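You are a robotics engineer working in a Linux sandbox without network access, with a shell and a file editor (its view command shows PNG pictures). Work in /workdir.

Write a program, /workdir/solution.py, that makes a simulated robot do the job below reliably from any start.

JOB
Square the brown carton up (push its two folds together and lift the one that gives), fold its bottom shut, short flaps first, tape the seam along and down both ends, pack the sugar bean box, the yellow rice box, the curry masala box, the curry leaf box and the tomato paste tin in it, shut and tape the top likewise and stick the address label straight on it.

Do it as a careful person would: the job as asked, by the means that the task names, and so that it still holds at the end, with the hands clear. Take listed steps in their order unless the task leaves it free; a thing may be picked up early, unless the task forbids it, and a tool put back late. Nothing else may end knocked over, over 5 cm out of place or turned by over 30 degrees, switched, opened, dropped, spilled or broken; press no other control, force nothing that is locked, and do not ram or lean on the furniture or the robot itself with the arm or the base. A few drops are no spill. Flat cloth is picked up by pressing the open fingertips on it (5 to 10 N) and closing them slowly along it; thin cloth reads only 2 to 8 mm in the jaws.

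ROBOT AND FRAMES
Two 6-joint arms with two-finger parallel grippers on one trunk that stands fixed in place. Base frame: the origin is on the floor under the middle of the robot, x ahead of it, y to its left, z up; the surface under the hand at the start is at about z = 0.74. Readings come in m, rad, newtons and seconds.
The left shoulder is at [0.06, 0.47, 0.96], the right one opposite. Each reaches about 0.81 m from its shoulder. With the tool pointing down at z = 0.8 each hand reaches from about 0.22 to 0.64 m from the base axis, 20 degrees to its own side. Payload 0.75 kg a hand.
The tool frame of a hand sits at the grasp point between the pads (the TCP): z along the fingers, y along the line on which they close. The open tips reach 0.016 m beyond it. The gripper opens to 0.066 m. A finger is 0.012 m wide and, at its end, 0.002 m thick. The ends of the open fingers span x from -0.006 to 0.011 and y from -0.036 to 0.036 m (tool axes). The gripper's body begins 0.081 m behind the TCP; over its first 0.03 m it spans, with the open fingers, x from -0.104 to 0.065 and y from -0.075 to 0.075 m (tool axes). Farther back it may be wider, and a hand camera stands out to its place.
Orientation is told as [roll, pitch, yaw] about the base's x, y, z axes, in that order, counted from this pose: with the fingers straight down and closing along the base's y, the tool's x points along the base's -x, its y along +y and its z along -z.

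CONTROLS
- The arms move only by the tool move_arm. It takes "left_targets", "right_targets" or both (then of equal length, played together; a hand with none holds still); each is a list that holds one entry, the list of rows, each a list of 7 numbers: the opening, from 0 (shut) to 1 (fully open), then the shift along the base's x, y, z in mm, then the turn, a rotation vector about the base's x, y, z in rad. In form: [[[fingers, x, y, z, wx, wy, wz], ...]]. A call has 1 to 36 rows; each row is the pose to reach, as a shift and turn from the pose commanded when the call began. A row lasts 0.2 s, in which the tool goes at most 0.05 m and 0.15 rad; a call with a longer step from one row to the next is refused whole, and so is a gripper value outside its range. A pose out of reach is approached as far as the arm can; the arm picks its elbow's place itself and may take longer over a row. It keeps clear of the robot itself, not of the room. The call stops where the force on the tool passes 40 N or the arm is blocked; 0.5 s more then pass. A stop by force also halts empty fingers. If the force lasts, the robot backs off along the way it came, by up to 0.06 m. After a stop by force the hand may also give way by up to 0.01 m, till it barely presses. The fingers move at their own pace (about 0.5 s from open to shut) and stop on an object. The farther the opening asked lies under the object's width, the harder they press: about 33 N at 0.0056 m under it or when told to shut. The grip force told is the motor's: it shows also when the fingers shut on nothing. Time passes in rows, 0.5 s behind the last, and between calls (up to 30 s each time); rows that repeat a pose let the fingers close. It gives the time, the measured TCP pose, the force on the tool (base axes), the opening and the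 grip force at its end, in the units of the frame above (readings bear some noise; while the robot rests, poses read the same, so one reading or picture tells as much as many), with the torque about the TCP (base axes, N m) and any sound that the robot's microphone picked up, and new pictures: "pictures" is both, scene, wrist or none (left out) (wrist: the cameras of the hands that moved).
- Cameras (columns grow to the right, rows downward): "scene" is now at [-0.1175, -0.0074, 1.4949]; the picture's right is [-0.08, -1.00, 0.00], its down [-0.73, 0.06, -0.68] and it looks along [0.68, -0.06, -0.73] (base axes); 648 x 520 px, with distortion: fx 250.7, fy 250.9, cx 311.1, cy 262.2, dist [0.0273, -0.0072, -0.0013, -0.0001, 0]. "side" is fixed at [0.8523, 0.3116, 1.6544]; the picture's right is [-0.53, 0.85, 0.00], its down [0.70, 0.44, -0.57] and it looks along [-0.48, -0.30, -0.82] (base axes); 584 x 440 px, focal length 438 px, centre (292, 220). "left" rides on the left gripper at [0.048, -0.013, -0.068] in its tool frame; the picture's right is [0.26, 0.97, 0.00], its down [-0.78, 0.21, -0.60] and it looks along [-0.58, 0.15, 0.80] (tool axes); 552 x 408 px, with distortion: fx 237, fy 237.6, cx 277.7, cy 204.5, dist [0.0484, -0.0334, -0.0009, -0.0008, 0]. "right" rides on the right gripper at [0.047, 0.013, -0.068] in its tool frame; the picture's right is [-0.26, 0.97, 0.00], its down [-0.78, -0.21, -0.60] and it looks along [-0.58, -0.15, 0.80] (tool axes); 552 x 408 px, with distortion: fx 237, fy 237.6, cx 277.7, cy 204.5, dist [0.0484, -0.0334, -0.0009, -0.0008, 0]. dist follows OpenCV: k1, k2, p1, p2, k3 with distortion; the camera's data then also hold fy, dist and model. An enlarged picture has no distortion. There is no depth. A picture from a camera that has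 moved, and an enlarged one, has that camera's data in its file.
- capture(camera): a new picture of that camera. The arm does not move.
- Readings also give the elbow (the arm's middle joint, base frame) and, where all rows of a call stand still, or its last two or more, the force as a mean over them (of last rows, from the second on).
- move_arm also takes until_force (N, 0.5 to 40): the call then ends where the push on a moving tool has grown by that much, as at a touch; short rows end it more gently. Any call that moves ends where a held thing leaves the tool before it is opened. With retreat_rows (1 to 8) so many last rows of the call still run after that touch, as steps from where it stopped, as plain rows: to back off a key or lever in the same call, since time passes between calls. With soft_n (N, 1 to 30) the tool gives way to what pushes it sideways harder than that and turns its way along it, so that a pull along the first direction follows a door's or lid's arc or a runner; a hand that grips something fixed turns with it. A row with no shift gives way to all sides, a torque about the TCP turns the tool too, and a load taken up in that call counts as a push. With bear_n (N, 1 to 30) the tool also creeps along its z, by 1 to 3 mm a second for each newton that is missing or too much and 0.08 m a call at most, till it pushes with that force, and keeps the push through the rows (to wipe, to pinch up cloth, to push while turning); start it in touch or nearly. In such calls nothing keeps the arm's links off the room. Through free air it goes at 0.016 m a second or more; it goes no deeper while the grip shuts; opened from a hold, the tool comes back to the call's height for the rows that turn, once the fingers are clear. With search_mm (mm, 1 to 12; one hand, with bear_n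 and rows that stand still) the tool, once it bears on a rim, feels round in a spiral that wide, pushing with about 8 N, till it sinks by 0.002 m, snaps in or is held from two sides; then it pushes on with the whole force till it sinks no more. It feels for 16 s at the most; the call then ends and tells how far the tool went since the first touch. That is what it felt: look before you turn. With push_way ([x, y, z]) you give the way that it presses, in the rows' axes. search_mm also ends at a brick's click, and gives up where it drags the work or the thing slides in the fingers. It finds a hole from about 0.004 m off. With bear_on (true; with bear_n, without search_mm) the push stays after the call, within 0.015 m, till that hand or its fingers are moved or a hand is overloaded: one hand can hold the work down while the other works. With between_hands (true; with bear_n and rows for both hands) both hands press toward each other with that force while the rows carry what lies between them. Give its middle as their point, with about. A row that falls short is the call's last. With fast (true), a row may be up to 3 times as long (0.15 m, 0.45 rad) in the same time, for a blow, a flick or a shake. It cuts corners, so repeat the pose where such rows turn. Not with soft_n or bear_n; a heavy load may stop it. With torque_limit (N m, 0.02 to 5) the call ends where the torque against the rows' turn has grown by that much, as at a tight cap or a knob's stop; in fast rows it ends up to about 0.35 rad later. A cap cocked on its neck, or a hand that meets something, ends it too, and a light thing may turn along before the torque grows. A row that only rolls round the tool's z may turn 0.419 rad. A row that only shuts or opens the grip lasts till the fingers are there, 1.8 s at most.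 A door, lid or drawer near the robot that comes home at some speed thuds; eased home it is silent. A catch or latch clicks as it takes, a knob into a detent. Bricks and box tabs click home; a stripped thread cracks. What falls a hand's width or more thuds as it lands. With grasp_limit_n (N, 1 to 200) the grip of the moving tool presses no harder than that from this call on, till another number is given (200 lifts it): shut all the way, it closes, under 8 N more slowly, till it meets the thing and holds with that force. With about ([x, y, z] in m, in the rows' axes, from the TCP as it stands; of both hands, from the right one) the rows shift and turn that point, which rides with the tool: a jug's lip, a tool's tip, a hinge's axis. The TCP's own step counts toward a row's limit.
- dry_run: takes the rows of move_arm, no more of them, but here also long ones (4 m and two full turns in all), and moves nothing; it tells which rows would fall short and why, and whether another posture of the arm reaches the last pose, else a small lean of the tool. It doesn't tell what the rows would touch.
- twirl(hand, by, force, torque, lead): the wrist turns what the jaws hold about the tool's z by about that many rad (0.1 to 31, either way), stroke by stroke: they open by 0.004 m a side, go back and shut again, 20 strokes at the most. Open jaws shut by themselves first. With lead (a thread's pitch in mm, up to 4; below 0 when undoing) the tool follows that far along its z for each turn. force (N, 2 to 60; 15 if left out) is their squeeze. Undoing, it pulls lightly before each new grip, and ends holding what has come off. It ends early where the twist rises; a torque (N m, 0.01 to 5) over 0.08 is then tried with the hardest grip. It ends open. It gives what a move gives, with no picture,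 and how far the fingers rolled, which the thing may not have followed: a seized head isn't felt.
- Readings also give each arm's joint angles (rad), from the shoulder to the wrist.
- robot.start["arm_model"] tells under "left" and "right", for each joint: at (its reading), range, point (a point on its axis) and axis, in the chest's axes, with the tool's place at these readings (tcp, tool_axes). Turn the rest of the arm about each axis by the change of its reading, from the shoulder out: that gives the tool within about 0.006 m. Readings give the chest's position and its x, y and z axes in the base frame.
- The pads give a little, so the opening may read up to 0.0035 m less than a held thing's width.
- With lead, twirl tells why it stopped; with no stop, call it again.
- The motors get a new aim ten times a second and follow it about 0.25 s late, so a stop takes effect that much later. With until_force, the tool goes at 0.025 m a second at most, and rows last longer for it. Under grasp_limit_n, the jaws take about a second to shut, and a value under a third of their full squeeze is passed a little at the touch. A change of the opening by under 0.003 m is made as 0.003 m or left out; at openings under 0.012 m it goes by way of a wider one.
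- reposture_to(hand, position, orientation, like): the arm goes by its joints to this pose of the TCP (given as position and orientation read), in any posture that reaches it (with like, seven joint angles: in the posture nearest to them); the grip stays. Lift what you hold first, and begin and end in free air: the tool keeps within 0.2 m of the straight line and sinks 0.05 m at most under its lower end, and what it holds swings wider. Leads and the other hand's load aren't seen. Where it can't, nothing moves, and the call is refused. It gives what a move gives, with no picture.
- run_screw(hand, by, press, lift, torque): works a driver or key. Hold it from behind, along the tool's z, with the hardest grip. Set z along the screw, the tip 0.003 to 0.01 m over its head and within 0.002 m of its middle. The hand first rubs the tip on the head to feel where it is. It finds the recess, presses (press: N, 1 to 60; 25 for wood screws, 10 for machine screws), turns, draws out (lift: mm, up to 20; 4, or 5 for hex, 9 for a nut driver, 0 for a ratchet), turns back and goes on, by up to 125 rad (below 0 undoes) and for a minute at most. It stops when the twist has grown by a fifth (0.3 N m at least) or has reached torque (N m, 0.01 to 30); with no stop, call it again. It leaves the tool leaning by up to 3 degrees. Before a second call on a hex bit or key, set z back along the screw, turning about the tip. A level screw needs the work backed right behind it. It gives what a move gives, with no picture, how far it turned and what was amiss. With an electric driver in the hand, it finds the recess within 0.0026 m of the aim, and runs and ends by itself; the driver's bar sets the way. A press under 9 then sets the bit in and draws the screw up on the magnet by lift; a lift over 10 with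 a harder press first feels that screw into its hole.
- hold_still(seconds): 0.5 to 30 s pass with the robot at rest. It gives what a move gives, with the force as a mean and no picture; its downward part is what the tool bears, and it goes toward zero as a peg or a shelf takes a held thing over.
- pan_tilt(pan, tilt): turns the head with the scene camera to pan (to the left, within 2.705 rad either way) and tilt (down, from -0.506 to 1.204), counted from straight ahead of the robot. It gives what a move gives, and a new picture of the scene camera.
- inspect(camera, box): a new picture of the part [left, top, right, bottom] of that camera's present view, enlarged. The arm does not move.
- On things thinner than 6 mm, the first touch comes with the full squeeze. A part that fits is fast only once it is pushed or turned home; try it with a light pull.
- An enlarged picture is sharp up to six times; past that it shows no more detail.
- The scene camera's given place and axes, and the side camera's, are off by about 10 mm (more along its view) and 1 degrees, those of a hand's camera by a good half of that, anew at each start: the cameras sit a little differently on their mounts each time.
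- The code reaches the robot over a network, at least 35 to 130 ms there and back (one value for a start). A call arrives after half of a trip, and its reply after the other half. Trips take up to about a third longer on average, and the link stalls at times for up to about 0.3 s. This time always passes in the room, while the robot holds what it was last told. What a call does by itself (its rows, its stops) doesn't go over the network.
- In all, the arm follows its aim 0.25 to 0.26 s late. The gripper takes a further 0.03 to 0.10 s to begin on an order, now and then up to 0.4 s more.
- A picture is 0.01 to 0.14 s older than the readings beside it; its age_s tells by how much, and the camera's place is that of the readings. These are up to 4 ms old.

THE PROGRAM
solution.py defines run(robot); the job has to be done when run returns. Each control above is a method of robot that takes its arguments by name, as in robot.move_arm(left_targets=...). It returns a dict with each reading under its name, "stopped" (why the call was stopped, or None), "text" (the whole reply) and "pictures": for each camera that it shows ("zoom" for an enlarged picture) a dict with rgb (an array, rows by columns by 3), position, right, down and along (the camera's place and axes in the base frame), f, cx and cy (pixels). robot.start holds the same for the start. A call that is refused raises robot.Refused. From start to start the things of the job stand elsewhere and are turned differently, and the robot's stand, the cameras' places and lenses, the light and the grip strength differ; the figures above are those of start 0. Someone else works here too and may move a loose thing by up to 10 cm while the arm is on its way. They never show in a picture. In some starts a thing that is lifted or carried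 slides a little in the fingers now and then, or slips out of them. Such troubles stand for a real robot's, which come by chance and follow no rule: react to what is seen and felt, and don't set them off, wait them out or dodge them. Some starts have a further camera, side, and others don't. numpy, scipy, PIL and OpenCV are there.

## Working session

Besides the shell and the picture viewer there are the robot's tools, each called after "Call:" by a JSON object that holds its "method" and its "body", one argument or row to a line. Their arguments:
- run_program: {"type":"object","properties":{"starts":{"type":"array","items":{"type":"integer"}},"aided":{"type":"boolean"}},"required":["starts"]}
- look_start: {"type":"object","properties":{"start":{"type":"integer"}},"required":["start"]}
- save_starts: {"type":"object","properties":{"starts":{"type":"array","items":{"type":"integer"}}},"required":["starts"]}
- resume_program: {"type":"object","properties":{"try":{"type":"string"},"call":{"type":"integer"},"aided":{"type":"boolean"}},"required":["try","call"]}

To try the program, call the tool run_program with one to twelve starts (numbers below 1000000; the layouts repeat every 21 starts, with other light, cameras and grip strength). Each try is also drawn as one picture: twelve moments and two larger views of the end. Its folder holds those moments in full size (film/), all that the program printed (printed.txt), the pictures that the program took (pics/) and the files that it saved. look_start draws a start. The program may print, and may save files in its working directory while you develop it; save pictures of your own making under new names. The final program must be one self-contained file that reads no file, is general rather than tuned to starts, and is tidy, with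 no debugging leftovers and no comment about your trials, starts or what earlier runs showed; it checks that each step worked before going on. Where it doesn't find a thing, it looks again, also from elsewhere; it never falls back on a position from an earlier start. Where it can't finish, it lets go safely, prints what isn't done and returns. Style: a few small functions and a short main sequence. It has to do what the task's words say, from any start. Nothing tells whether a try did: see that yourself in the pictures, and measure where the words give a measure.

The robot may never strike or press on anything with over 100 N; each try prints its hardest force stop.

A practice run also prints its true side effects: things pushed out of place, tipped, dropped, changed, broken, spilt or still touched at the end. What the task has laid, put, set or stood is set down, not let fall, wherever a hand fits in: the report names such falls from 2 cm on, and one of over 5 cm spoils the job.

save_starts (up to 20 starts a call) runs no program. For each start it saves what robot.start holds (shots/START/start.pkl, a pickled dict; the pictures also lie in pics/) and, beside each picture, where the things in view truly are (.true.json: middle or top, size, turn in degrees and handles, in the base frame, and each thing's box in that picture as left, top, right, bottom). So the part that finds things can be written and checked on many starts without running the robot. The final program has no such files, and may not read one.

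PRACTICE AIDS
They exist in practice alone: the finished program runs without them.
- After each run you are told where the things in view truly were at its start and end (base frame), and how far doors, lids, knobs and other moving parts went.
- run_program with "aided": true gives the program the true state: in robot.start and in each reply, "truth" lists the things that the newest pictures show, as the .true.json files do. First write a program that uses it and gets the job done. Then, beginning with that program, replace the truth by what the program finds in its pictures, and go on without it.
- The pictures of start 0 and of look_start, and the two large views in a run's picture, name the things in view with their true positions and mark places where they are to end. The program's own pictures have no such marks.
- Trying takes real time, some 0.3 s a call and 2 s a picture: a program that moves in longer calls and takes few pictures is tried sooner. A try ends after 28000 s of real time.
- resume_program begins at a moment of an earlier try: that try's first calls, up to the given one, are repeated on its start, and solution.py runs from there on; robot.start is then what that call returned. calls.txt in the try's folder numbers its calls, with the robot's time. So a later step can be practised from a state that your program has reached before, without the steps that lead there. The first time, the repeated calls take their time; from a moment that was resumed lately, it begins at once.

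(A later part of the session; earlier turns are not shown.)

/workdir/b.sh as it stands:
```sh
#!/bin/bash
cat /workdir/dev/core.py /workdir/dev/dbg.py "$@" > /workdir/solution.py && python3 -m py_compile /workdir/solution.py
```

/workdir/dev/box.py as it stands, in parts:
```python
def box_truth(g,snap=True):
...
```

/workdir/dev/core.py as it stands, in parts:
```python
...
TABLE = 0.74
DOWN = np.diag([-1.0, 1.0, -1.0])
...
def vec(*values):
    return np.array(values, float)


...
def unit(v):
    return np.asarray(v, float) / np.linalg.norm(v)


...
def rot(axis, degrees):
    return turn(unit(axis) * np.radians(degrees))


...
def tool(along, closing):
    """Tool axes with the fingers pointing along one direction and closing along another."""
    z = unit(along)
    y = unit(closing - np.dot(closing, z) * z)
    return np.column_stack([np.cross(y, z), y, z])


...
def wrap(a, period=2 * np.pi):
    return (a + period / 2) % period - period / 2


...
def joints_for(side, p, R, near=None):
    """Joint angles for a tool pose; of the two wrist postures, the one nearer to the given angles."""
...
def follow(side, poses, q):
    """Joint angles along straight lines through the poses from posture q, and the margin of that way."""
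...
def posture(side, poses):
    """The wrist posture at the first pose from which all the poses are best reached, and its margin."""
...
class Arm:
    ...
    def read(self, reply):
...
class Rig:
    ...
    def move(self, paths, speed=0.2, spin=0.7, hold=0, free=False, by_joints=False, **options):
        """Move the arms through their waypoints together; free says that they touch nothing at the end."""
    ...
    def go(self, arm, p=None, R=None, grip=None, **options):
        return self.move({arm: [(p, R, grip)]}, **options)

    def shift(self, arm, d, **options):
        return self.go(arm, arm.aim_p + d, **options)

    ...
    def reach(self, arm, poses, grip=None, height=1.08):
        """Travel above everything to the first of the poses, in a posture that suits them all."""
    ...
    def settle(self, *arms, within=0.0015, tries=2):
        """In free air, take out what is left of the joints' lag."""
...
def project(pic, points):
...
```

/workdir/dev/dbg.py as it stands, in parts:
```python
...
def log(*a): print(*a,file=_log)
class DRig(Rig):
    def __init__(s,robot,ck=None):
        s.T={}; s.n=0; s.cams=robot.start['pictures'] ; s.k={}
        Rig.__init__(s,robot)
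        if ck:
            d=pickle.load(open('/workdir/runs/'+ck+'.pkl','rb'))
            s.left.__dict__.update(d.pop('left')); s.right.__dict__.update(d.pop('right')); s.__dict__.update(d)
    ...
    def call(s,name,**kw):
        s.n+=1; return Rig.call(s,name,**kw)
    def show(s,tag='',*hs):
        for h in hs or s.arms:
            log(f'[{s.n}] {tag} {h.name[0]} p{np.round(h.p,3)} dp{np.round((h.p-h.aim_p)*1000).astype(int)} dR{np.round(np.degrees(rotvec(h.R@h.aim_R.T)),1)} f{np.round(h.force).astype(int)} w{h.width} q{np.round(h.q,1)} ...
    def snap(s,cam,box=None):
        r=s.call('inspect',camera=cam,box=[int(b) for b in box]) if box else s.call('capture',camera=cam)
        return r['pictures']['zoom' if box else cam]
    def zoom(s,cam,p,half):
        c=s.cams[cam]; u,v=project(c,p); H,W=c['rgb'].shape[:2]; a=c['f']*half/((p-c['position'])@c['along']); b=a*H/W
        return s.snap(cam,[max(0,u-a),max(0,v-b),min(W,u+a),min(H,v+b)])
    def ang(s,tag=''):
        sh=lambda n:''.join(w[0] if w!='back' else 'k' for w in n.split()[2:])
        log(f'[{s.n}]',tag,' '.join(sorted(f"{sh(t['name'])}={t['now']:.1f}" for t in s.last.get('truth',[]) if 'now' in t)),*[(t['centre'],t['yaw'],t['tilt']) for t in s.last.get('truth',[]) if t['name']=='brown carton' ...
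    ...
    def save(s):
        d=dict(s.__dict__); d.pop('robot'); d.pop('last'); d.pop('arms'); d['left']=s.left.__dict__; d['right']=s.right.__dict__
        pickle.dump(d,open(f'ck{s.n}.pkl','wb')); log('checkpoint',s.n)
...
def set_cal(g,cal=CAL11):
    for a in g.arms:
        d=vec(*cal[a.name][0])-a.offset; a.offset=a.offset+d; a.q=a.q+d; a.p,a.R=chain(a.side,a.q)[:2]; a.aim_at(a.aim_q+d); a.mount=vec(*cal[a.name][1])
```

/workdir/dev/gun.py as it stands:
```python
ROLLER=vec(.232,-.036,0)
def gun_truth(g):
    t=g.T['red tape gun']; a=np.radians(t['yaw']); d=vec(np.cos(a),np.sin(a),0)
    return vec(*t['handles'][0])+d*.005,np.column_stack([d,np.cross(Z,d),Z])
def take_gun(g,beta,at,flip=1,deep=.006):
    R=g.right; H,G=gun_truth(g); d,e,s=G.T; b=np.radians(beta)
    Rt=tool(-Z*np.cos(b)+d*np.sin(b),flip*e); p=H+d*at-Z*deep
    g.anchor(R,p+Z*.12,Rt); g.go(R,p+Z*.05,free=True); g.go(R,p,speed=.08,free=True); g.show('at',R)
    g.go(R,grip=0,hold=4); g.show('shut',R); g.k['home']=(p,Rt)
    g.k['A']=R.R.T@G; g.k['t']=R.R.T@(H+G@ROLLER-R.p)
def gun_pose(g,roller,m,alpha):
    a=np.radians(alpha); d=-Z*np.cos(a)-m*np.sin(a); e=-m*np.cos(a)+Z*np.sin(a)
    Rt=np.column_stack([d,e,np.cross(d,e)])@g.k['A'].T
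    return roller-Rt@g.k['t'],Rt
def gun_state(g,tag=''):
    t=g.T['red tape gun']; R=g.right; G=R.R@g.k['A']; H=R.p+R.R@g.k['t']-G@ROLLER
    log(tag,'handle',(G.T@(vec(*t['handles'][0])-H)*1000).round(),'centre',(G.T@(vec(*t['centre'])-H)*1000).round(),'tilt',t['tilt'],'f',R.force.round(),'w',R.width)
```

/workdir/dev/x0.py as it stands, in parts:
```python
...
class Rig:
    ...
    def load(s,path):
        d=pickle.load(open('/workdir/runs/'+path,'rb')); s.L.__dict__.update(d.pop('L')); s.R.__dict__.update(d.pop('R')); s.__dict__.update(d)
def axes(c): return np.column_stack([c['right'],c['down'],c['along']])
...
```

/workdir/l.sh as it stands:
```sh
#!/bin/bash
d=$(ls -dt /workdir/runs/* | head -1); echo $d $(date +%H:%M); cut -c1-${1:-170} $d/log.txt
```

```bash
cd /workdir && ./l.sh 220 | grep -v array
```

```text
/workdir/runs/031_start11 00:55
checkpoint 132
[134] 90 t=198.4 [3. 3. 6.] [ 1. -3.  6.] fbf=0.9 kbf=-0.0 kw=90.8 lbf=86.5 lw=89.2 rbf=88.0 rtf=0.0 rw=89.2 ([0.382, 0.002, 0.876], -95.0, 90)
[136] rel t=200.4 [ 8. -6. -0.] [6. 4. 0.] fbf=0.9 kbf=-0.0 kw=91.0 lbf=43.0 lw=89.0 rbf=43.9 rtf=0.0 rw=89.0 ([0.379, 0.002, 0.876], -95.0, 90)
[138] 110 t=202.8 [ 1. -2.  7.] [2. 1. 6.] fbf=0.9 kbf=-0.0 kw=91.1 lbf=106.7 lw=88.9 rbf=107.3 rtf=0.0 rw=88.9 ([0.382, 0.003, 0.876], -95.0, 90)
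[140] rel t=204.8 [ 7. -5. -1.] [ 7.  4. -0.] fbf=0.9 kbf=-0.0 kw=91.1 lbf=54.3 lw=88.9 rbf=54.8 rtf=0.0 rw=88.9 ([0.381, 0.003, 0.876], -95.0, 90)
[142] 125 t=207.4 [ 1. -4.  5.] [1. 2. 4.] fbf=0.9 kbf=-0.0 kw=91.1 lbf=122.2 lw=88.9 rbf=124.3 rtf=0.0 rw=88.9 ([0.383, 0.002, 0.876], -95.0, 90)
[146] rel 5s t=215.3 [ 8. -5. -0.] [ 6.  4. -1.] fbf=0.9 kbf=-0.0 kw=91.1 lbf=73.4 lw=88.9 rbf=74.7 rtf=0.0 rw=88.9 ([0.383, 0.002, 0.876], -95.0, 90)
[150] rel 20s t=240.4 [ 4. -3. -1.] [ 6.  4. -1.] fbf=0.9 kbf=-0.0 kw=91.2 lbf=77.2 lw=88.8 rbf=77.8 rtf=0.0 rw=88.8 ([0.383, 0.002, 0.876], -95.0, 90)
[152] later t=261.0 [ 2. -2. -1.] [ 2.  3. -1.] fbf=0.9 kbf=-0.0 kw=91.2 lbf=77.2 lw=88.8 rbf=77.8 rtf=0.0 rw=88.8 ([0.383, 0.002, 0.876], -95.0, 90)
checkpoint 152
```

```bash
cd /workdir
cat > tmp/lay.py <<'E'
import json,glob,cv2,numpy as np
ims=[]
for s in range(20):
    T={}
    for f in glob.glob(f'/workdir/shots/{s}/pics/*.true.json'):
        for t in json.load(open(f))['things']: T[t['name']]=t
    im=np.full((200,290,3),255,np.uint8); K=250
    px=lambda x,y:(int(145-y*K),int(200-(x-.1)*K))
    def rect(c,sz,yaw,col,th=-1):
        a=np.radians(yaw); u=np.array([np.cos(a),np.sin(a)]); v=np.array([-u[1],u[0]])
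        cv2.fillPoly(im,[np.array([px(*(c[:2]+i*u*sz[0]/2+j*v*sz[1]/2)) for i,j in((1,1),(1,-1),(-1,-1),(-1,1))])],col) if th<0 else cv2.polylines(im,[np.array([px(*(c[:2]+i*u*sz[0]/2+j*v*sz[1]/2)) for i,j in((1,1),(1,-1),(-1,-1),(-1,1))])],True,col,1)
    c=T['brown carton']; a=np.radians(c['yaw']); rect(np.array(c['centre'][:2])+.085*np.array([np.cos(a),np.sin(a)]),(.41,.27),c['yaw'],(150,200,230))
    for n,col in (('sugar bean box',(0,0,255)),('yellow rice box',(255,0,0)),('curry masala box',(0,140,255)),('curry leaf box',(0,160,0)),('tomato paste tin',(200,0,200)),('red tape gun',(0,0,130)),('label feeder',(60,60,60)),('address label',(200,200,200)),('leaflet',(0,0,0))):
        if n in T: rect(np.array(T[n]['centre']),T[n]['size'],T[n]['yaw'],col)
    rect(np.array([.345,-.02]),(.245,.175),0,(0,0,0),1); cv2.line(im,px(.2,.6),px(.2,-.6),(128,128,128))
    cv2.putText(im,str(s),(3,14),0,.5,(0,0,0)); im[:,-1]=0; im[-1]=0; ims.append(im)
cv2.imwrite('/workdir/tmp/m.png',np.vstack([np.hstack(ims[i:i+5]) for i in range(0,20,5)]))
E
python3 tmp/lay.py
```

```text
Traceback (most recent call last):
  File "/workdir/tmp/lay.py", line 12, in <module>
    c=T['brown carton']; a=np.radians(c['yaw']); rect(np.array(c['centre'][:2])+.085*np.array([np.cos(a),np.sin(a)]),(.41,.27),c['yaw'],(150,200,230))
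      ~^^^^^^^^^^^^^^^^
KeyError: 'brown carton'
```

View /workdir/tmp/m.png

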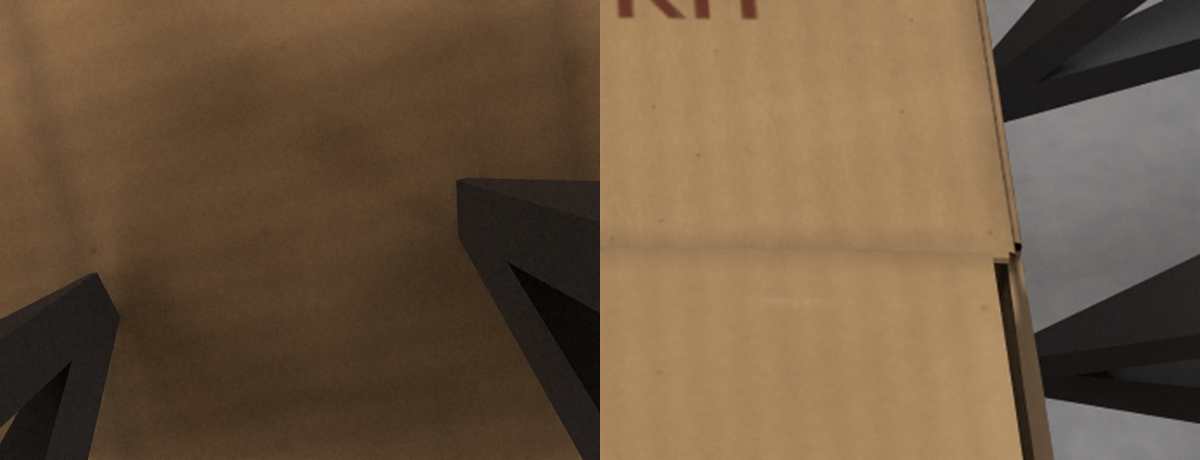

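```bash
cd /workdir && python3 - <<'E'
s=open('tmp/lay.py').read()
s=s.replace("    c=T['brown carton'];","    if 'brown carton' not in T:\n        i=T['brown carton inside']; a=np.radians(i['yaw']); T['brown carton']=dict(yaw=i['yaw'],centre=[i['top'][0]-.045*np.sin(a),i['top'][1]+.045*np.cos(a),.742])\n    c=T['brown carton'];")
open('tmp/lay.py','w').write(s)
E
rm tmp/m.png; python3 tmp/lay.py
```

```text
(no output)
```

View /workdir/tmp/m.png

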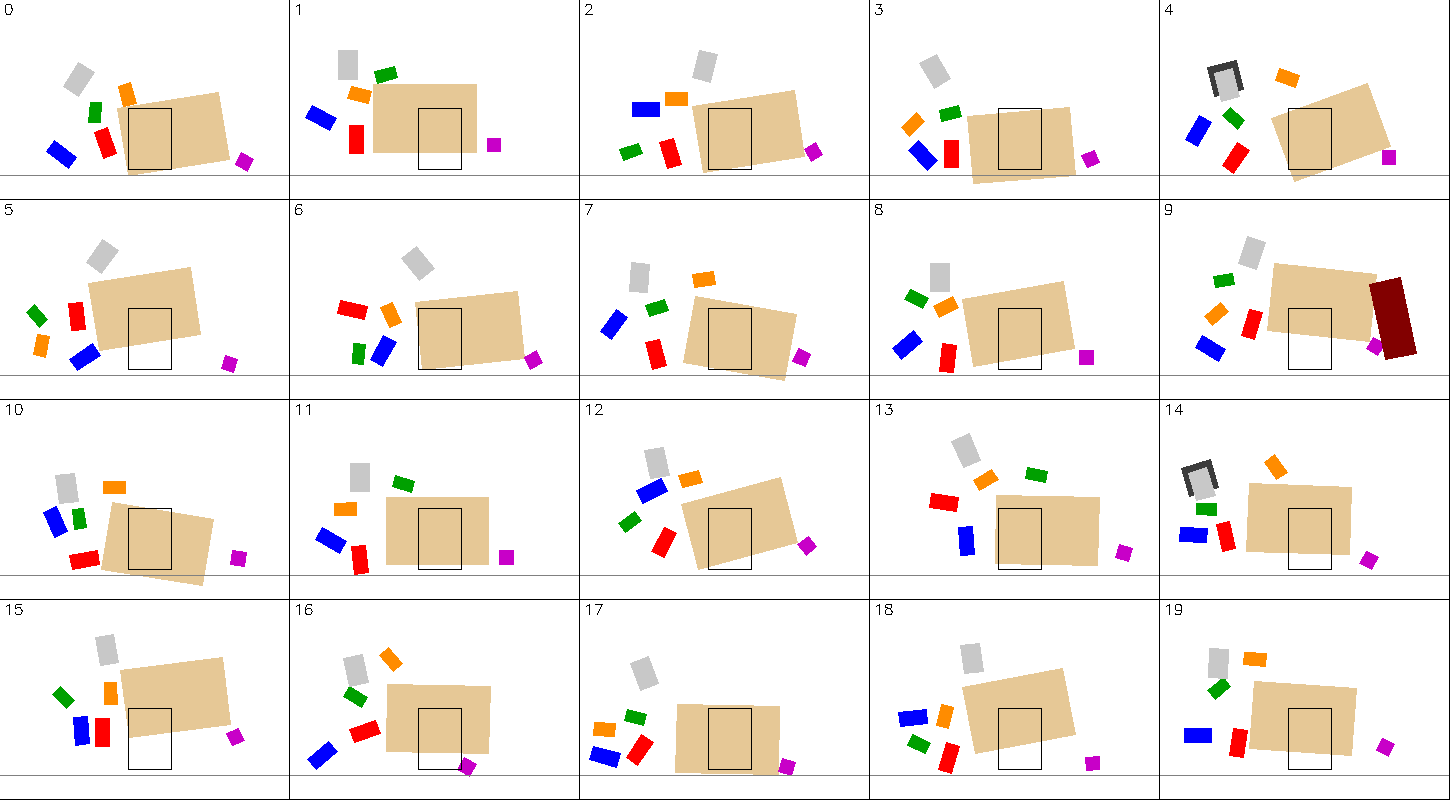

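```bash
cd /workdir && cat > dev/job.py <<'E'
LENGTH, WIDTH, WALL, FLAP = 0.24, 0.17, 0.10, 0.085
SPOT = vec(0.345, -0.02, TABLE)


def camera_up(along, closing, up=Z):
    """Of the two tool postures for these directions, the one with the hand's camera on the given side."""
    return min((tool(along, s * closing) for s in (1, -1)), key=lambda R: R[:, 0] @ up)


def stand_up(rig, centre, u, spot):
    """Pinch the short bottom flaps of the lying tube and stand it on its top flaps, with its length along x."""
    n = np.cross(Z, u)
    yaw = -np.degrees(np.arctan2(u[0], -u[1]))
    R = camera_up(rot(u, -33) @ n, u)
    hold = {a: a.side * u * LENGTH / 2 - 0.114 * n + 0.035 * Z for a in rig.arms}

    def carried(arm, share, clear, twist=0):
        Q = rot(Z, yaw * share + twist) @ rot(u, -90 * share)
        middle = centre + (spot - centre) * share
        middle[2] = TABLE + clear + 0.136 * np.sin(share * np.pi / 2) + 0.087 * np.cos(share * np.pi / 2)
        return middle + Q @ hold[arm], Q @ R

    steps = [(s, 0.055 - 0.04 * s) for s in np.linspace(0, 1, 7)] + [(1, 0)]
    twists = [carried(rig.left, 1, 0, t) for t in np.linspace(0, 90, 10)]
    for arm in rig.arms:
        p = centre + hold[arm]
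        way = [(p - 0.06 * R[:, 2], R), (p, R)] + [carried(arm, *s) for s in steps]
        log(posture(arm.side, way + twists * (arm is rig.left)))
        rig.reach(arm, way + twists * (arm is rig.left), 0.6)
    rig.move({a: [(centre + hold[a],)] for a in rig.arms}, speed=0.06, free=True)
    rig.settle(*rig.arms)
    rig.move({a: [(None, None, 0)] for a in rig.arms}, hold=4)
    rig.move({a: [carried(a, *s) for s in steps] for a in rig.arms}, speed=0.1, spin=0.5)
    rig.show()
    rig.go(rig.right, grip=0.5, hold=2)
    rig.shift(rig.right, -0.06 * rig.right.aim_R[:, 2], speed=0.08)
    rig.shift(rig.right, vec(-0.05, -0.15, 0.05))
    rig.move({rig.left: twists}, speed=0.1, spin=0.5)
    rig.go(rig.left, grip=0.5, hold=2)
    rig.shift(rig.left, -0.06 * rig.left.aim_R[:, 2], speed=0.08)
E
cat > dev/e23.py <<'E'
def run(robot):
    g=DRig(robot,'015_start11/ck56'); L,R=g.arms; set_cal(g)
    O,u,w,b=box_truth(g); u=unit(u*[1,1,0])
    stand_up(g,O,u,SPOT)
    log(*[v.round(3) for v in box_truth(g)]); g.ang(); g.save()
E
./b.sh dev/gun.py dev/box.py dev/job.py dev/e23.py
```

```text
(no output)
```

Call:
{"method": "resume_program", "body": {
  "try": "015_start11",
  "call": 56,
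  "aided": true
}}

```text
start 11: the program crashed; ended at 99 s after 1 calls; force stops 0; side effects: none; picture: runs/032_start11/film.png
truly, at the start (base frame, m): brown carton middle [0.376, 0.075, 0.742], turned -90.0 degrees; sugar bean box middle [0.261, 0.299, 0.761], turned -174.0 degrees; brown carton inside top [0.331, 0.075, 0.828], turned -90.0 degrees; yellow rice box middle [0.339, 0.416, 0.761], turned -121.0 degrees; curry masala box middle [0.463, 0.358, 0.755], turned 91.0 degrees; curry leaf box middle [0.564, 0.127, 0.754], turned -107.0 degrees; tomato paste tin middle [0.271, -0.285, 0.759], turned -90.0 degrees; address label middle [0.591, 0.3, 0.815], turned -90.0 degrees; brown carton back wall middle [0.376, -0.095, 0.752], turned to 178.0 degrees (shut 90.0, open 0.0); brown carton back bottom flap middle [0.282, -0.095, 0.752], turned to 0.0 degrees (shut 90.0, open 0.0); brown carton right bottom flap middle [0.286, -0.13, 0.745], turned to -0.0 degrees (shut 90.0, open 0.0); brown carton back top flap middle [0.47, -0.095, 0.752], turned to 0.0 degrees (shut 90.0, open 0.0); brown carton right top flap middle [0.466, -0.13, 0.745], turned to -0.0 degrees (shut 90.0, open 0.0); brown carton front bottom flap middle [0.282, 0.075, 0.742], turned to 0.0 degrees (shut 90.0, open 0.0); brown carton left wall middle [0.376, 0.11, 0.749], turned to 2.0 degrees (shut 90.0, open 0.0); brown carton left bottom flap middle [0.286, 0.11, 0.749], turned to 0.0 degrees (shut 90.0, open 0.0)
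truly, at the end (base frame, m): brown carton middle [0.386, 0.017, 0.742], turned -87.0 degrees; sugar bean box middle [0.261, 0.299, 0.761], turned -174.0 degrees; yellow rice box middle [0.339, 0.416, 0.761], turned -121.0 degrees; curry masala box middle [0.463, 0.358, 0.755], turned 91.0 degrees; curry leaf box middle [0.564, 0.127, 0.754], turned -107.0 degrees; tomato paste tin middle [0.271, -0.285, 0.759], turned -90.0 degrees; address label middle [0.591, 0.3, 0.815], turned -90.0 degrees; brown carton back wall middle [0.386, 0.024, 0.915], turned to 87.6 degrees (shut 90.0, open 0.0); brown carton back bottom flap middle [0.292, 0.019, 0.915], turned to 0.0 degrees (shut 90.0, open 0.0); brown carton back top flap middle [0.48, 0.029, 0.915], turned to 0.0 degrees (shut 90.0, open 0.0); brown carton right wall middle [0.392, -0.101, 0.829], turned to 92.5 degrees (shut 90.0, open 0.0); brown carton right bottom flap middle [0.302, -0.106, 0.828], turned to -0.0 degrees (shut 90.0, open 0.0); brown carton left wall middle [0.38, 0.142, 0.829], turned to 92.5 degrees (shut 90.0, open 0.0); brown carton right top flap middle [0.482, -0.097, 0.828], turned to -0.0 degrees (shut 90.0, open 0.0); brown carton left bottom flap middle [0.291, 0.138, 0.829], turned to 0.0 degrees (shut 90.0, open 0.0); brown carton left top flap middle [0.47, 0.146, 0.829], turned to 0.0 degrees (shut 90.0, open 0.0)
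truly, parts that move: brown carton back wall turns from 90 (shut) to 0 (open) degrees: 178 at the start, 87.6 to 178 on the way, 87.6 at the end; brown carton back bottom flap turns from 90 (shut) to 0 (open) degrees: 0 at the start, 0 to 0 on the way, 0 at the end; brown carton right bottom flap turns from 90 (shut) to 0 (open) degrees: -0 at the start, -0 to -0 on the way, -0 at the end; brown carton back top flap turns from 90 (shut) to 0 (open) degrees: 0 at the start, 0 to 0 on the way, 0 at the end; brown carton right top flap turns from 90 (shut) to 0 (open) degrees: -0 at the start, -0 to -0 on the way, -0 at the end; brown carton front bottom flap turns from 90 (shut) to 0 (open) degrees: 0 at the start, 0 to 0 on the way, 0 at the end; brown carton left wall turns from 90 (shut) to 0 (open) degrees: 2 at the start, 2 to 92.5 on the way, 92.5 at the end; brown carton left bottom flap turns from 90 (shut) to 0 (open) degrees: 0 at the start, 0 to 0 on the way, 0 at the end
Traceback (most recent call last):
  File "solution.py", line 548, in run
    stand_up(g,O,u,SPOT)
    ~~~~~~~~^^^^^^^^^^^^
  File "solution.py", line 533, in stand_up
    rig.reach(arm, way + twists * (arm is rig.left), 0.6)
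    ~~~~~~~~~^^^^^^^^^^^^^^^^^^^^^^^^^^^^^^^^^^^^^^^^^^^^
  File "solution.py", line 318, in reach
    raise Failed(f'the {arm.name} hand cannot reach {np.round(p, 2)}')
<run_path>.Failed: the left hand cannot reach [0.22 0.13 0.9 ]
```

```bash
cd /workdir && ./l.sh 220
```

```text
/workdir/runs/032_start11 00:57
(array([ 1.6039,  0.3032,  2.1084, -1.1099,  1.2031,  2.349 ]), np.float64(-0.08146182815095449))
```

```bash
cd /workdir && cat > tmp/r1.py <<'E'
import sys; sys.path.insert(0,'/workdir/dev')
from core import *
np.set_printoptions(precision=2,suppress=True,linewidth=200)
def camera_up(along, closing, up=Z): return min((tool(along, s * closing) for s in (1, -1)), key=lambda R: R[:, 0] @ up)
def way(side,centre,u,spot,pitch=33,up=1,tw=90,h=.035):
    n=np.cross(Z,u); yaw=-np.degrees(np.arctan2(u[0],-u[1])); R=camera_up(rot(u,-pitch)@n,u,up*Z); hold=side*u*.12-.114*n+h*Z
    def carried(share,clear,twist=0):
        Q=rot(Z,yaw*share+twist)@rot(u,-90*share); m=centre+(spot-centre)*share; m[2]=TABLE+clear+.136*np.sin(share*np.pi/2)+.087*np.cos(share*np.pi/2)
        return m+Q@hold,Q@R
    p=centre+hold
    return [(p-.06*R[:,2],R),(p,R)]+[carried(s,.055-.04*s) for s in np.linspace(0,1,7)]+[carried(1,0,t) for t in np.linspace(0,tw,4 if tw else 1)]
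if __name__=='__main__':
  for side in (-1,1):
    W=way(side,vec(.386,.02,.827),unit(vec(.05,-1,0)),vec(.345,-.02,0),tw=90*(side<0))
    q=joints_for(side,*W[0])
    for q0 in (q,wrap(q*[1,1,1,1,-1,1]+[0,0,0,np.pi,0,np.pi])):
        qs,m=follow(side,W,q0); print(side,m); print(np.array(qs)[::2])
E
python3 tmp/r1.py
```

```text
-1 -0.08146182815095582
[[ 1.6   0.31  2.11 -1.11  1.2   2.35]
 [ 1.46  0.25  2.1  -1.17  1.14  2.24]
 [ 1.2   0.08  1.71 -0.47  1.23  1.36]
 [ 0.9   0.33  1.16  0.04  1.67  0.93]
 [ 0.71  0.96  0.3   0.48  2.27  0.95]
 [ 0.73  0.41  1.34  0.54  1.59  1.21]
 [ 1.13  0.13  1.75  0.35  0.76  2.5 ]]
-1 -0.6939729094404412
[[ 1.6   0.31  2.11  2.03 -1.2  -0.79]
 [ 1.46  0.25  2.1   1.97 -1.14 -0.9 ]
 [ 1.2   0.08  1.71  2.67 -1.23 -1.78]
 [ 0.9   0.33  1.16  3.18 -1.67 -2.22]
 [ 0.71  0.96  0.3   3.63 -2.27 -2.19]
 [ 0.73  0.41  1.34  3.69 -1.59 -1.93]
 [ 1.13  0.13  1.75  3.49 -0.76 -0.64]]
1 0.09305941981430177
[[ 1.57  0.32  2.08 -1.19  1.12  2.3 ]
 [ 1.43  0.28  2.04 -1.23  1.06  2.18]
 [ 1.18  0.09  1.69 -0.46  1.19  1.28]
 [ 0.88  0.3   1.21  0.04  1.66  0.86]
 [ 0.66  0.72  0.77  0.39  2.1   0.78]]
1 -0.48583797406436346
[[ 1.57  0.32  2.08  1.95 -1.12 -0.84]
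 [ 1.43  0.28  2.04  1.91 -1.06 -0.96]
 [ 1.18  0.09  1.69  2.68 -1.19 -1.86]
 [ 0.88  0.3   1.21  3.18 -1.66 -2.28]
 [ 0.66  0.72  0.77  3.54 -2.1  -2.36]]
```

```bash
cd /workdir && cat > tmp/v1.py <<'E'
import sys,pickle; sys.path.insert(0,'/workdir/dev')
from core import *
ims=[]
for s in (10,3,7,16,4,9):
    d=pickle.load(open(f'/workdir/shots/{s}/start.pkl','rb'))['pictures']
    for cam in (['side'] if 'side' in d else ['scene']):
        c=d[cam]; im=c['rgb'][...,::-1].copy()
        for x,z,col in((.2,.74,(0,0,255)),(.17,.83,(0,255,0))):
            for p in project(c,[(x,y,z) for y in np.linspace(-.4,.4,9)]): cv2.circle(im,tuple(p.astype(int)),2,col,-1)
        im=cv2.resize(im,(480,370)); cv2.putText(im,f'{s} {cam}',(3,14),0,.5,(0,255,255)); ims.append(im)
cv2.imwrite('/workdir/tmp/m.png',np.vstack([np.hstack(ims[i:i+3]) for i in range(0,6,3)]))
E
python3 tmp/v1.py
```

```text
(no output)
```

View /workdir/tmp/m.png

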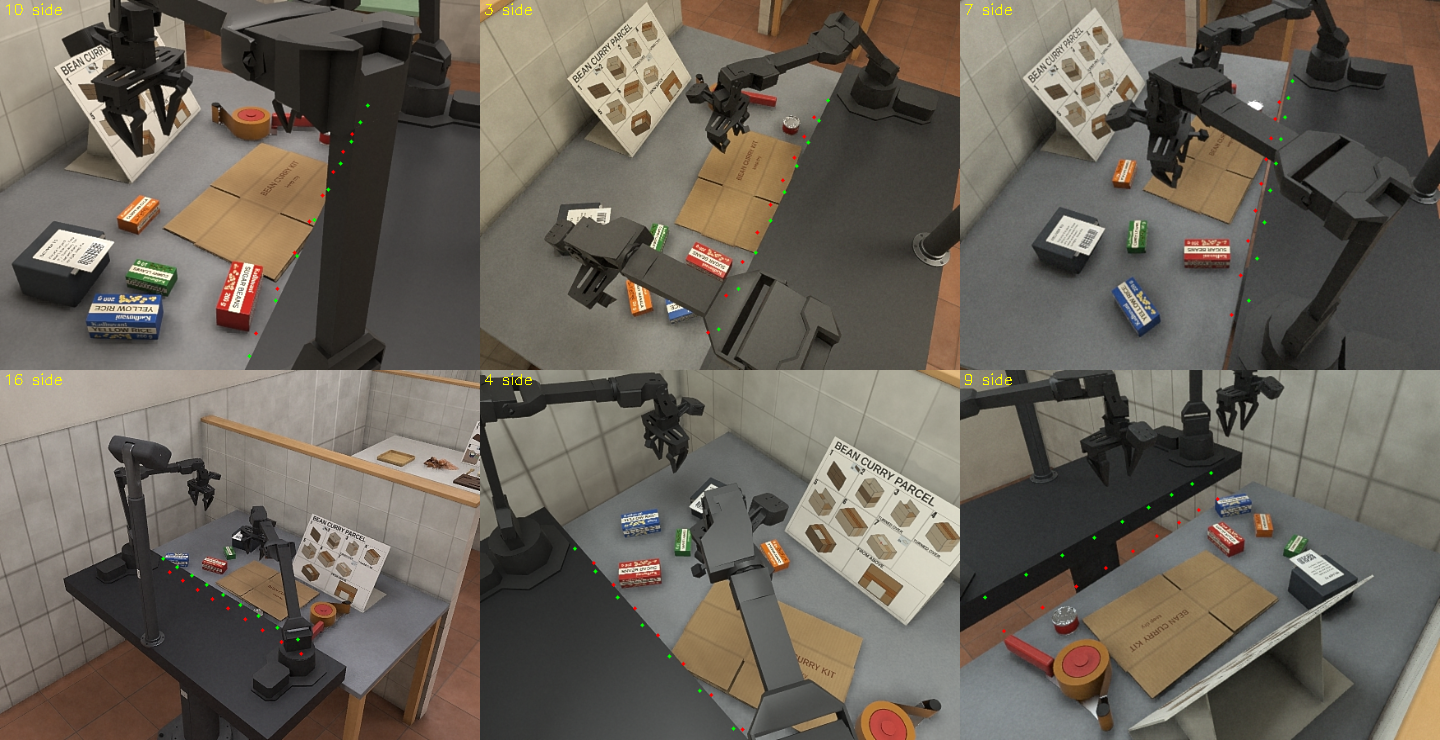

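```bash
cd /workdir
python3 - <<'E'
s=open('dev/job.py').read()
s=s.replace("SPOT = vec(0.345, -0.02, TABLE)","SPOT = vec(0.35, -0.02, TABLE)")
s=s.replace("middle = centre + (spot - centre) * share","middle = centre + (spot - 0.04 * X * (1 - twist / 70) - centre) * share")
s=s.replace("np.linspace(0, 90, 10)","np.linspace(0, 70, 10)")
s+='''

def flap_pose(centre, out, reach, hinge, angle, r=0.055, tilt=40, off=0.0):
    """Shut fingertips on the outer face of a flap that is folded in by the angle."""
    t, k = np.radians(angle), np.radians(tilt)
    R = camera_up(-Z * np.cos(k) - out * np.sin(k), np.cross(out, Z))
    tip = (vec(*centre[:2], hinge) + out * reach + r * (Z * np.cos(t) - out * np.sin(t))
           + (0.006 + off) * (out * np.cos(t) + Z * np.sin(t)))
    return tip - 0.016 * R[:, 2], R
'''
open('dev/job.py','w').write(s)
E
cat > tmp/r2.py <<'E'
import sys; sys.path.insert(0,'/workdir/dev')
exec(open('/workdir/dev/core.py').read()); exec(open('/workdir/dev/job.py').read())
np.set_printoptions(precision=2,suppress=True,linewidth=200)
for cx,cy in ((.35,-.02),(.39,-.04)):
  c=vec(cx,cy,0); m=rot(Z,-20)@-X; w=np.cross(m,Z)
  for hinge in (.926,.844):
    for name,side,out,reach in (('near',-1,m,.12),('far',1,-m,.12),('left',-1,w,.085),('right',1,-w,.085)):
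        print(cx,hinge,name,[round(posture(side,[flap_pose(c,out,reach,hinge,a,tilt=t,off=.02*(a==0)) for a in (0,45,90,130)])[1],2) for t in (40,25,10)])
E
python3 tmp/r2.py; ./b.sh dev/gun.py dev/box.py dev/job.py dev/e23.py
```

```text
0.35 0.926 near [np.float64(0.54), np.float64(0.55), np.float64(0.53)]
0.35 0.926 far [np.float64(-0.15), np.float64(-0.15), np.float64(-0.15)]
0.35 0.926 left [np.float64(0.55), np.float64(0.55), np.float64(0.53)]
0.35 0.926 right [np.float64(0.48), np.float64(0.53), np.float64(0.51)]
0.35 0.844 near [np.float64(0.53), np.float64(0.55), np.float64(0.53)]
0.35 0.844 far [np.float64(-0.15), np.float64(-0.15), np.float64(-0.15)]
0.35 0.844 left [np.float64(0.54), np.float64(0.54), np.float64(0.48)]
0.35 0.844 right [np.float64(0.32), np.float64(0.52), np.float64(0.51)]
0.39 0.926 near [np.float64(0.54), np.float64(0.54), np.float64(0.51)]
0.39 0.926 far [np.float64(-0.15), np.float64(-0.15), np.float64(-0.15)]
0.39 0.926 left [np.float64(0.54), np.float64(0.49), np.float64(0.09)]
0.39 0.926 right [np.float64(0.49), np.float64(0.53), np.float64(0.51)]
0.39 0.844 near [np.float64(0.53), np.float64(0.54), np.float64(0.48)]
0.39 0.844 far [np.float64(-0.15), np.float64(-0.15), np.float64(-0.15)]
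0.39 0.844 left [np.float64(0.41), np.float64(0.4), np.float64(0.31)]
0.39 0.844 right [np.float64(0.4), np.float64(0.52), np.float64(0.51)]
```

Call:
{"method": "resume_program", "body": {
  "try": "015_start11",
  "call": 56,
  "aided": true
}}

```text
start 11: the program ran to its end; ended at 132 s after 21 calls; force stops 0; side effects: none; picture: runs/033_start11/film.png
truly, at the start (base frame, m): brown carton middle [0.376, 0.075, 0.742], turned -90.0 degrees; sugar bean box middle [0.261, 0.299, 0.761], turned -174.0 degrees; brown carton inside top [0.331, 0.075, 0.828], turned -90.0 degrees; yellow rice box middle [0.339, 0.416, 0.761], turned -121.0 degrees; curry masala box middle [0.463, 0.358, 0.755], turned 91.0 degrees; curry leaf box middle [0.564, 0.127, 0.754], turned -107.0 degrees; tomato paste tin middle [0.271, -0.285, 0.759], turned -90.0 degrees; address label middle [0.591, 0.3, 0.815], turned -90.0 degrees; brown carton back wall middle [0.376, -0.095, 0.752], turned to 178.0 degrees (shut 90.0, open 0.0); brown carton back bottom flap middle [0.282, -0.095, 0.752], turned to 0.0 degrees (shut 90.0, open 0.0); brown carton right bottom flap middle [0.286, -0.13, 0.745], turned to -0.0 degrees (shut 90.0, open 0.0); brown carton back top flap middle [0.47, -0.095, 0.752], turned to 0.0 degrees (shut 90.0, open 0.0); brown carton right top flap middle [0.466, -0.13, 0.745], turned to -0.0 degrees (shut 90.0, open 0.0); brown carton front bottom flap middle [0.282, 0.075, 0.742], turned to 0.0 degrees (shut 90.0, open 0.0); brown carton left wall middle [0.376, 0.11, 0.749], turned to 2.0 degrees (shut 90.0, open 0.0); brown carton left bottom flap middle [0.286, 0.11, 0.749], turned to 0.0 degrees (shut 90.0, open 0.0)
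truly, at the end (base frame, m): brown carton middle [0.311, -0.101, 0.876], turned -21.0 degrees; sugar bean box middle [0.261, 0.299, 0.761], turned -174.0 degrees; brown carton inside top [0.342, -0.02, 0.921], turned -21.0 degrees; yellow rice box middle [0.339, 0.416, 0.761], turned -121.0 degrees; curry masala box middle [0.463, 0.358, 0.755], turned 91.0 degrees; curry leaf box middle [0.564, 0.127, 0.754], turned -107.0 degrees; tomato paste tin middle [0.271, -0.285, 0.759], turned -90.0 degrees; address label middle [0.591, 0.3, 0.815], turned -90.0 degrees; brown carton left bottom flap middle [0.229, 0.023, 0.966], turned to -0.1 degrees (shut 90.0, open 0.0); brown carton back bottom flap middle [0.375, 0.061, 0.97], turned to 0.0 degrees (shut 90.0, open 0.0); brown carton left wall middle [0.229, 0.023, 0.876], turned to 89.0 degrees (shut 90.0, open 0.0); brown carton back wall middle [0.375, 0.061, 0.876], turned to 91.0 degrees (shut 90.0, open 0.0); brown carton front bottom flap middle [0.311, -0.101, 0.97], turned to 0.1 degrees (shut 90.0, open 0.0); brown carton right bottom flap middle [0.456, -0.063, 0.966], turned to 1.4 degrees (shut 90.0, open 0.0); brown carton left top flap middle [0.229, 0.023, 0.787], turned to -0.0 degrees (shut 90.0, open 0.0); brown carton back top flap middle [0.375, 0.062, 0.783], turned to -1.5 degrees (shut 90.0, open 0.0)
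truly, parts that move: brown carton back wall turns from 90 (shut) to 0 (open) degrees: 178 at the start, 87.6 to 178 on the way, 91 at the end; brown carton back bottom flap turns from 90 (shut) to 0 (open) degrees: 0 at the start, 0 to 0 on the way, 0 at the end; brown carton right bottom flap turns from 90 (shut) to 0 (open) degrees: -0 at the start, -0 to 2 on the way, 1.4 at the end; brown carton back top flap turns from 90 (shut) to 0 (open) degrees: 0 at the start, -1.5 to 0 on the way, -1.5 at the end; brown carton right top flap turns from 90 (shut) to 0 (open) degrees: -0 at the start, -0 to -0 on the way, -0 at the end; brown carton front bottom flap turns from 90 (shut) to 0 (open) degrees: 0 at the start, 0 to 0.1 on the way, 0.1 at the end; brown carton left wall turns from 90 (shut) to 0 (open) degrees: 2 at the start, 2 to 92.5 on the way, 89 at the end; brown carton left bottom flap turns from 90 (shut) to 0 (open) degrees: 0 at the start, -2.9 to 0 on the way, -0.1 at the end
```

```bash
cd /workdir && ./l.sh 220
```

```text
/workdir/runs/033_start11 00:58
(array([ 1.6039,  0.3032,  2.1084, -1.1099,  1.2031,  2.349 ]), np.float64(0.13580615989085354))
(array([ 1.5693,  0.321 ,  2.0775, -1.1885,  1.1261,  2.2958]), np.float64(0.20725408990670835))
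[70]  l p[0.34  0.102 1.004] dp[-5  2 14] dR[-0.4  0.2 -0.2] f[ 2 -2  1] w0.0024 q[0.8 0.7 0.8 0.4 2.  0.9]
[70]  r p[ 0.344 -0.142  0.994] dp[-1 -2  4] dR[ 0.2 -0.6  0.5] f[0 0 2] w0.0024 q[0.7 0.6 1.1 0.4 1.9 0.7]
[ 0.343 -0.02   0.876] [ 0.931 -0.366  0.   ] [ 0.366  0.931 -0.   ] [0. 0. 1.]
[77]  fbf=0.1 kbf=0.0 ktf=-1.5 kw=91.0 lbf=-0.1 ltf=-0.0 lw=89.0 rbf=1.4 ([0.311, -0.101, 0.876], -21.0, 90)
checkpoint 77
```

```bash
cd /workdir && python3 - <<'E'
s=open('dev/job.py').read()
s=s[:s.index('def flap_pose')]
s+='''def fold_pair(rig, hinges, angle, seconds):
    """Fold two facing flaps in at once and hold them; hinges gives each arm a hinge point, its outward way and tool axes."""
    def pose(arm, degrees, off=0.006):
        point, out, R = hinges[arm]
        t = np.radians(degrees)
        r = np.interp(degrees, (0, 90), (0.068, 0.042))
        tip = point + r * (Z * np.cos(t) - out * np.sin(t)) + off * (out * np.cos(t) + Z * np.sin(t))
        return tip - 0.016 * R[:, 2], R

    angles = np.linspace(0, angle, 10)
    for arm in hinges:
        rig.reach(arm, [pose(arm, -10, 0.025)] + [pose(arm, a) for a in angles], 0, height=pose(arm, 0)[0][2] + 0.05)
    rig.move({arm: [pose(arm, a) for a in angles] for arm in hinges}, speed=0.08)
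    rig.snap('scene'); rig.ang('held'); rig.show()
    rig.call('hold_still', seconds=seconds)
    rig.move({arm: [pose(arm, a) for a in np.linspace(angle, angle - 60, 4)] + [(pose(arm, 0)[0] + 0.04 * Z,)]
              for arm in hinges}, speed=0.1)


def fold_flaps(rig, top, m):
    """Fold the short flaps in until they stay, then crease the long ones; top is the middle of the rim."""
    w = np.cross(m, Z)
    low = top - 0.004 * Z
    fold_pair(rig, {rig.left: (low + m * LENGTH / 2, m, camera_up(-Z - 0.6 * m, w)),
                    rig.right: (low - m * LENGTH / 2, -m, camera_up(-Z - 0.2 * m + 0.27 * w, w, -m))}, 142, 12)
    rig.snap('scene'); rig.ang('short'); rig.save()
    fold_pair(rig, {a: (top - a.side * w * WIDTH / 2, -a.side * w, camera_up(-Z + 0.75 * a.side * w, m))
                    for a in rig.arms}, 93, 8)
    rig.snap('scene'); rig.ang('long'); rig.save()
'''
open('dev/job.py','w').write(s)
E
cat >> dev/box.py <<'E'
def rim_truth(g):
    O,u,w,b=box_truth(g); m=unit(u*[1,1,0]); m=m*-np.sign(m[0]); log('box',O.round(3),m.round(3)); return O+.05*Z,m
E
cat > dev/e24.py <<'E'
def run(robot):
    g=DRig(robot,'033_start11/ck77'); L,R=g.arms
    top,m=rim_truth(g); fold_flaps(g,top,m)
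    g.go(R,vec(.33,-.42,1.05),DOWN)
    top,m=rim_truth(g); w=np.cross(m,Z); Rt=camera_up(-Z-.3*m,w,m); p=top+m*.08-.016*Rt[:,2]
    g.reach(L,[(p+Z*.08,Rt),(p,Rt)],1.,height=1.04); g.zoom('scene',top,.2); g.snap('left')
    for z in (.03,.012,.003,-.003,-.009):
        g.go(L,p+Z*z,speed=.05); g.snap('scene'); g.ang(f'{z} {(L.p-p).round(3)} {L.force}')
    g.zoom('scene',top,.2); g.snap('left'); g.save()
E
./b.sh dev/gun.py dev/box.py dev/job.py dev/e24.py
```

```text
(no output)
```

Call:
{"method": "resume_program", "body": {
  "try": "033_start11",
  "call": 77,
  "aided": true
}}

```text
start 11: the program ran to its end; ended at 196 s after 44 calls; force stops 2, the hardest at 53 N; side effects: pk carton left bottom is still touched; picture: runs/034_start11/film.png
truly, at the start (base frame, m): brown carton middle [0.376, 0.075, 0.742], turned -90.0 degrees; sugar bean box middle [0.261, 0.299, 0.761], turned -174.0 degrees; brown carton inside top [0.331, 0.075, 0.828], turned -90.0 degrees; yellow rice box middle [0.339, 0.416, 0.761], turned -121.0 degrees; curry masala box middle [0.463, 0.358, 0.755], turned 91.0 degrees; curry leaf box middle [0.564, 0.127, 0.754], turned -107.0 degrees; tomato paste tin middle [0.271, -0.285, 0.759], turned -90.0 degrees; address label middle [0.591, 0.3, 0.815], turned -90.0 degrees; brown carton back wall middle [0.376, -0.095, 0.752], turned to 178.0 degrees (shut 90.0, open 0.0); brown carton back bottom flap middle [0.282, -0.095, 0.752], turned to 0.0 degrees (shut 90.0, open 0.0); brown carton right bottom flap middle [0.286, -0.13, 0.745], turned to -0.0 degrees (shut 90.0, open 0.0); brown carton back top flap middle [0.47, -0.095, 0.752], turned to 0.0 degrees (shut 90.0, open 0.0); brown carton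 right top flap middle [0.466, -0.13, 0.745], turned to -0.0 degrees (shut 90.0, open 0.0); brown carton front bottom flap middle [0.282, 0.075, 0.742], turned to 0.0 degrees (shut 90.0, open 0.0); brown carton left wall middle [0.376, 0.11, 0.749], turned to 2.0 degrees (shut 90.0, open 0.0); brown carton left bottom flap middle [0.286, 0.11, 0.749], turned to 0.0 degrees (shut 90.0, open 0.0)
truly, at the end (base frame, m): brown carton middle [0.305, -0.049, 0.876], turned -35.0 degrees; sugar bean box middle [0.261, 0.299, 0.761], turned -174.0 degrees; brown carton inside top [0.355, 0.022, 0.921], turned -35.0 degrees; yellow rice box middle [0.339, 0.416, 0.761], turned -121.0 degrees; curry masala box middle [0.463, 0.358, 0.755], turned 91.0 degrees; curry leaf box middle [0.564, 0.127, 0.754], turned -107.0 degrees; tomato paste tin middle [0.271, -0.285, 0.759], turned -90.0 degrees; address label middle [0.591, 0.3, 0.815], turned -90.0 degrees; brown carton left bottom flap middle [0.288, 0.069, 0.91], turned to 107.3 degrees (shut 90.0, open 0.0); brown carton left wall middle [0.254, 0.092, 0.876], turned to 90.5 degrees (shut 90.0, open 0.0); brown carton back bottom flap middle [0.403, 0.093, 0.97], turned to 1.4 degrees (shut 90.0, open 0.0); brown carton front bottom flap middle [0.305, -0.048, 0.97], turned to 1.4 degrees (shut 90.0, open 0.0); brown carton back wall middle [0.403, 0.094, 0.876], turned to 89.5 degrees (shut 90.0, open 0.0); brown carton left top flap middle [0.254, 0.092, 0.787], turned to -0.0 degrees (shut 90.0, open 0.0); brown carton back top flap middle [0.403, 0.093, 0.783], turned to 1.2 degrees (shut 90.0, open 0.0); brown carton front top flap middle [0.305, -0.049, 0.783], turned to -0.1 degrees (shut 90.0, open 0.0)
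truly, parts that move: brown carton back wall turns from 90 (shut) to 0 (open) degrees: 178 at the start, 87.6 to 178 on the way, 89.5 at the end; brown carton back bottom flap turns from 90 (shut) to 0 (open) degrees: 0 at the start, -1.5 to 2.2 on the way, 1.4 at the end; brown carton right bottom flap turns from 90 (shut) to 0 (open) degrees: -0 at the start, -0 to 46 on the way, 26.2 at the end; brown carton back top flap turns from 90 (shut) to 0 (open) degrees: 0 at the start, -1.5 to 1.4 on the way, 1.2 at the end; brown carton right top flap turns from 90 (shut) to 0 (open) degrees: -0 at the start, -0 to -0 on the way, 0 at the end; brown carton front bottom flap turns from 90 (shut) to 0 (open) degrees: 0 at the start, 0 to 2.1 on the way, 1.4 at the end; brown carton left wall turns from 90 (shut) to 0 (open) degrees: 2 at the start, 2 to 92.5 on the way, 90.5 at the end; brown carton left bottom flap turns from 90 (shut) to 0 (open) degrees: 0 at the start, -2.9 to 107.3 on the way, 107.3 at the end
```

```bash
cd /workdir && ./l.sh 200
```

```text
/workdir/runs/034_start11 01:01
box [ 0.343 -0.02   0.876] [-0.931  0.366 -0.   ]
[86]  STOP stopped in row 13 (right hand): the force on the tool passed its limit at 47 N (the readings are from after the stop); the command
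[87] held fbf=1.4 kbf=-1.5 kw=89.3 lbf=93.1 ltf=-0.0 lw=90.7 rbf=45.9 rw=90.7 ([0.298, -0.097, 0.876], -22.0, 90)
[87]  l p[0.266 0.01  0.939] dp[0 0 0] dR[0. 0. 0.] f[-3  1 -2] w0.0 q[ 1.3  0.3  1.6 -0.6  0.9  1.2]
[87]  r p[ 0.421 -0.051  0.971] dp[0 0 0] dR[0. 0. 0.] f[-2 -5  0] w0.0 q[ 0.9  0.4  1.3 -0.1  1.   1.3]
[89]  STOP stopped in row 4 (right hand): the force on the tool passed its limit at 53 N (the readings are from after the stop); the commande
[90] short fbf=1.3 kbf=-1.5 kw=88.2 lbf=101.7 ltf=-0.0 lw=91.8 rbf=39.0 rw=91.8 ([0.299, -0.094, 0.876], -22.0, 90)
checkpoint 90
[97]  STOP stopped in row 10 (left hand): the arm was blocked (hand on something outside); the commanded pose is now the measured one
[98] held fbf=1.6 ftf=-1.4 kbf=2.0 ktf=0.9 kw=89.4 lbf=53.7 rbf=26.2 rw=90.6 ([0.301, -0.053, 0.876], -34.0, 90)
[98]  l p[0.425 0.086 0.962] dp[0 0 0] dR[0. 0. 0.] f[-1  2 -4] w0.0 q[ 0.6  0.4  1.4  0.6  1.1 -1.4]
[98]  r p[ 0.315 -0.079  0.948] dp[0 0 0] dR[0. 0. 0.] f[ 1  3 -3] w0.0 q[ 0.9  0.1  1.9  0.3  0.5 -0.5]
[100]  STOP stopped in row 7 (left hand): the arm was blocked (hand on something outside); the commanded pose is now the measured one
[101] long fbf=2.1 ftf=-0.6 kbf=2.2 ktf=1.4 kw=89.5 lbf=53.6 rbf=26.2 rw=90.5 ([0.305, -0.049, 0.876], -35.0, 90)
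checkpoint 101
box [0.354 0.022 0.876] [-0.814  0.581 -0.   ]
[111] 0.03 [-0.004  0.002  0.024] [ 0.2 -0.7  3.7] fbf=1.4 ftf=-0.1 kbf=1.4 ktf=1.2 kw=89.5 lbf=57.3 ltf=-0.0 lw=90.5 rbf=26.2 ([0.305, -0.049, 0.876], -35.0, 90)
[113] 0.012 [-0.003  0.001  0.007] [ 1.1 -1.   5.9] fbf=1.4 ftf=-0.1 kbf=1.4 ktf=1.2 kw=89.5 lbf=75.2 ltf=-0.0 lw=90.5 rbf=26.2 ([0.305, -0.049, 0.876], -35.0, 90)
[115] 0.003 [-0.002  0.    -0.   ] [ 2.3 -1.6  5.5] fbf=1.4 ftf=-0.1 kbf=1.4 ktf=1.2 kw=89.5 lbf=88.1 ltf=-0.0 lw=90.5 rbf=26.2 ([0.305, -0.049, 0.877], -35.0, 90)
[117] -0.003 [-0.002  0.    -0.006] [ 1.  -1.8  7.1] fbf=1.4 ftf=-0.1 kbf=1.4 ktf=1.2 kw=89.5 lbf=97.5 ltf=-0.0 lw=90.5 rbf=26.2 ([0.305, -0.049, 0.876], -35.0, 90)
[119] -0.009 [-0.002  0.001 -0.012] [-0.5 -0.3  7.9] fbf=1.4 ftf=-0.1 kbf=1.4 ktf=1.2 kw=89.5 lbf=107.1 ltf=-0.0 lw=90.5 rbf=26.2 ([0.305, -0.049, 0.876], -35.0, 90)
checkpoint 121
```

```bash
cd /workdir && ls runs/034_start11/film; python3 - <<'E'
import cv2,glob,numpy as np
fs=sorted(glob.glob('/workdir/runs/034_start11/pics/*scene.png'))
print([f[-13:] for f in fs[-13:]])
ims=[cv2.resize(cv2.imread(f)[130:350,190:440],None,fx=1.9,fy=1.9,interpolation=cv2.INTER_CUBIC) for f in fs[-10:-7]]
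cv2.imwrite('/workdir/tmp/m.png',np.hstack(ims))
E
```

```text
00_99s.png
01_110s.png
02_129s.png
03_132s.png
04_144s.png
05_158s.png
06_167s.png
07_181s.png
08_184s.png
09_194s.png
10_195s.png
11_196s.png
['099_scene.png', '100_scene.png', '110_scene.png', '114_scene.png', '123_scene.png', '127_scene.png', '129_scene.png', '137_scene.png', '139_scene.png', '141_scene.png', '143_scene.png', '145_scene.png']
```

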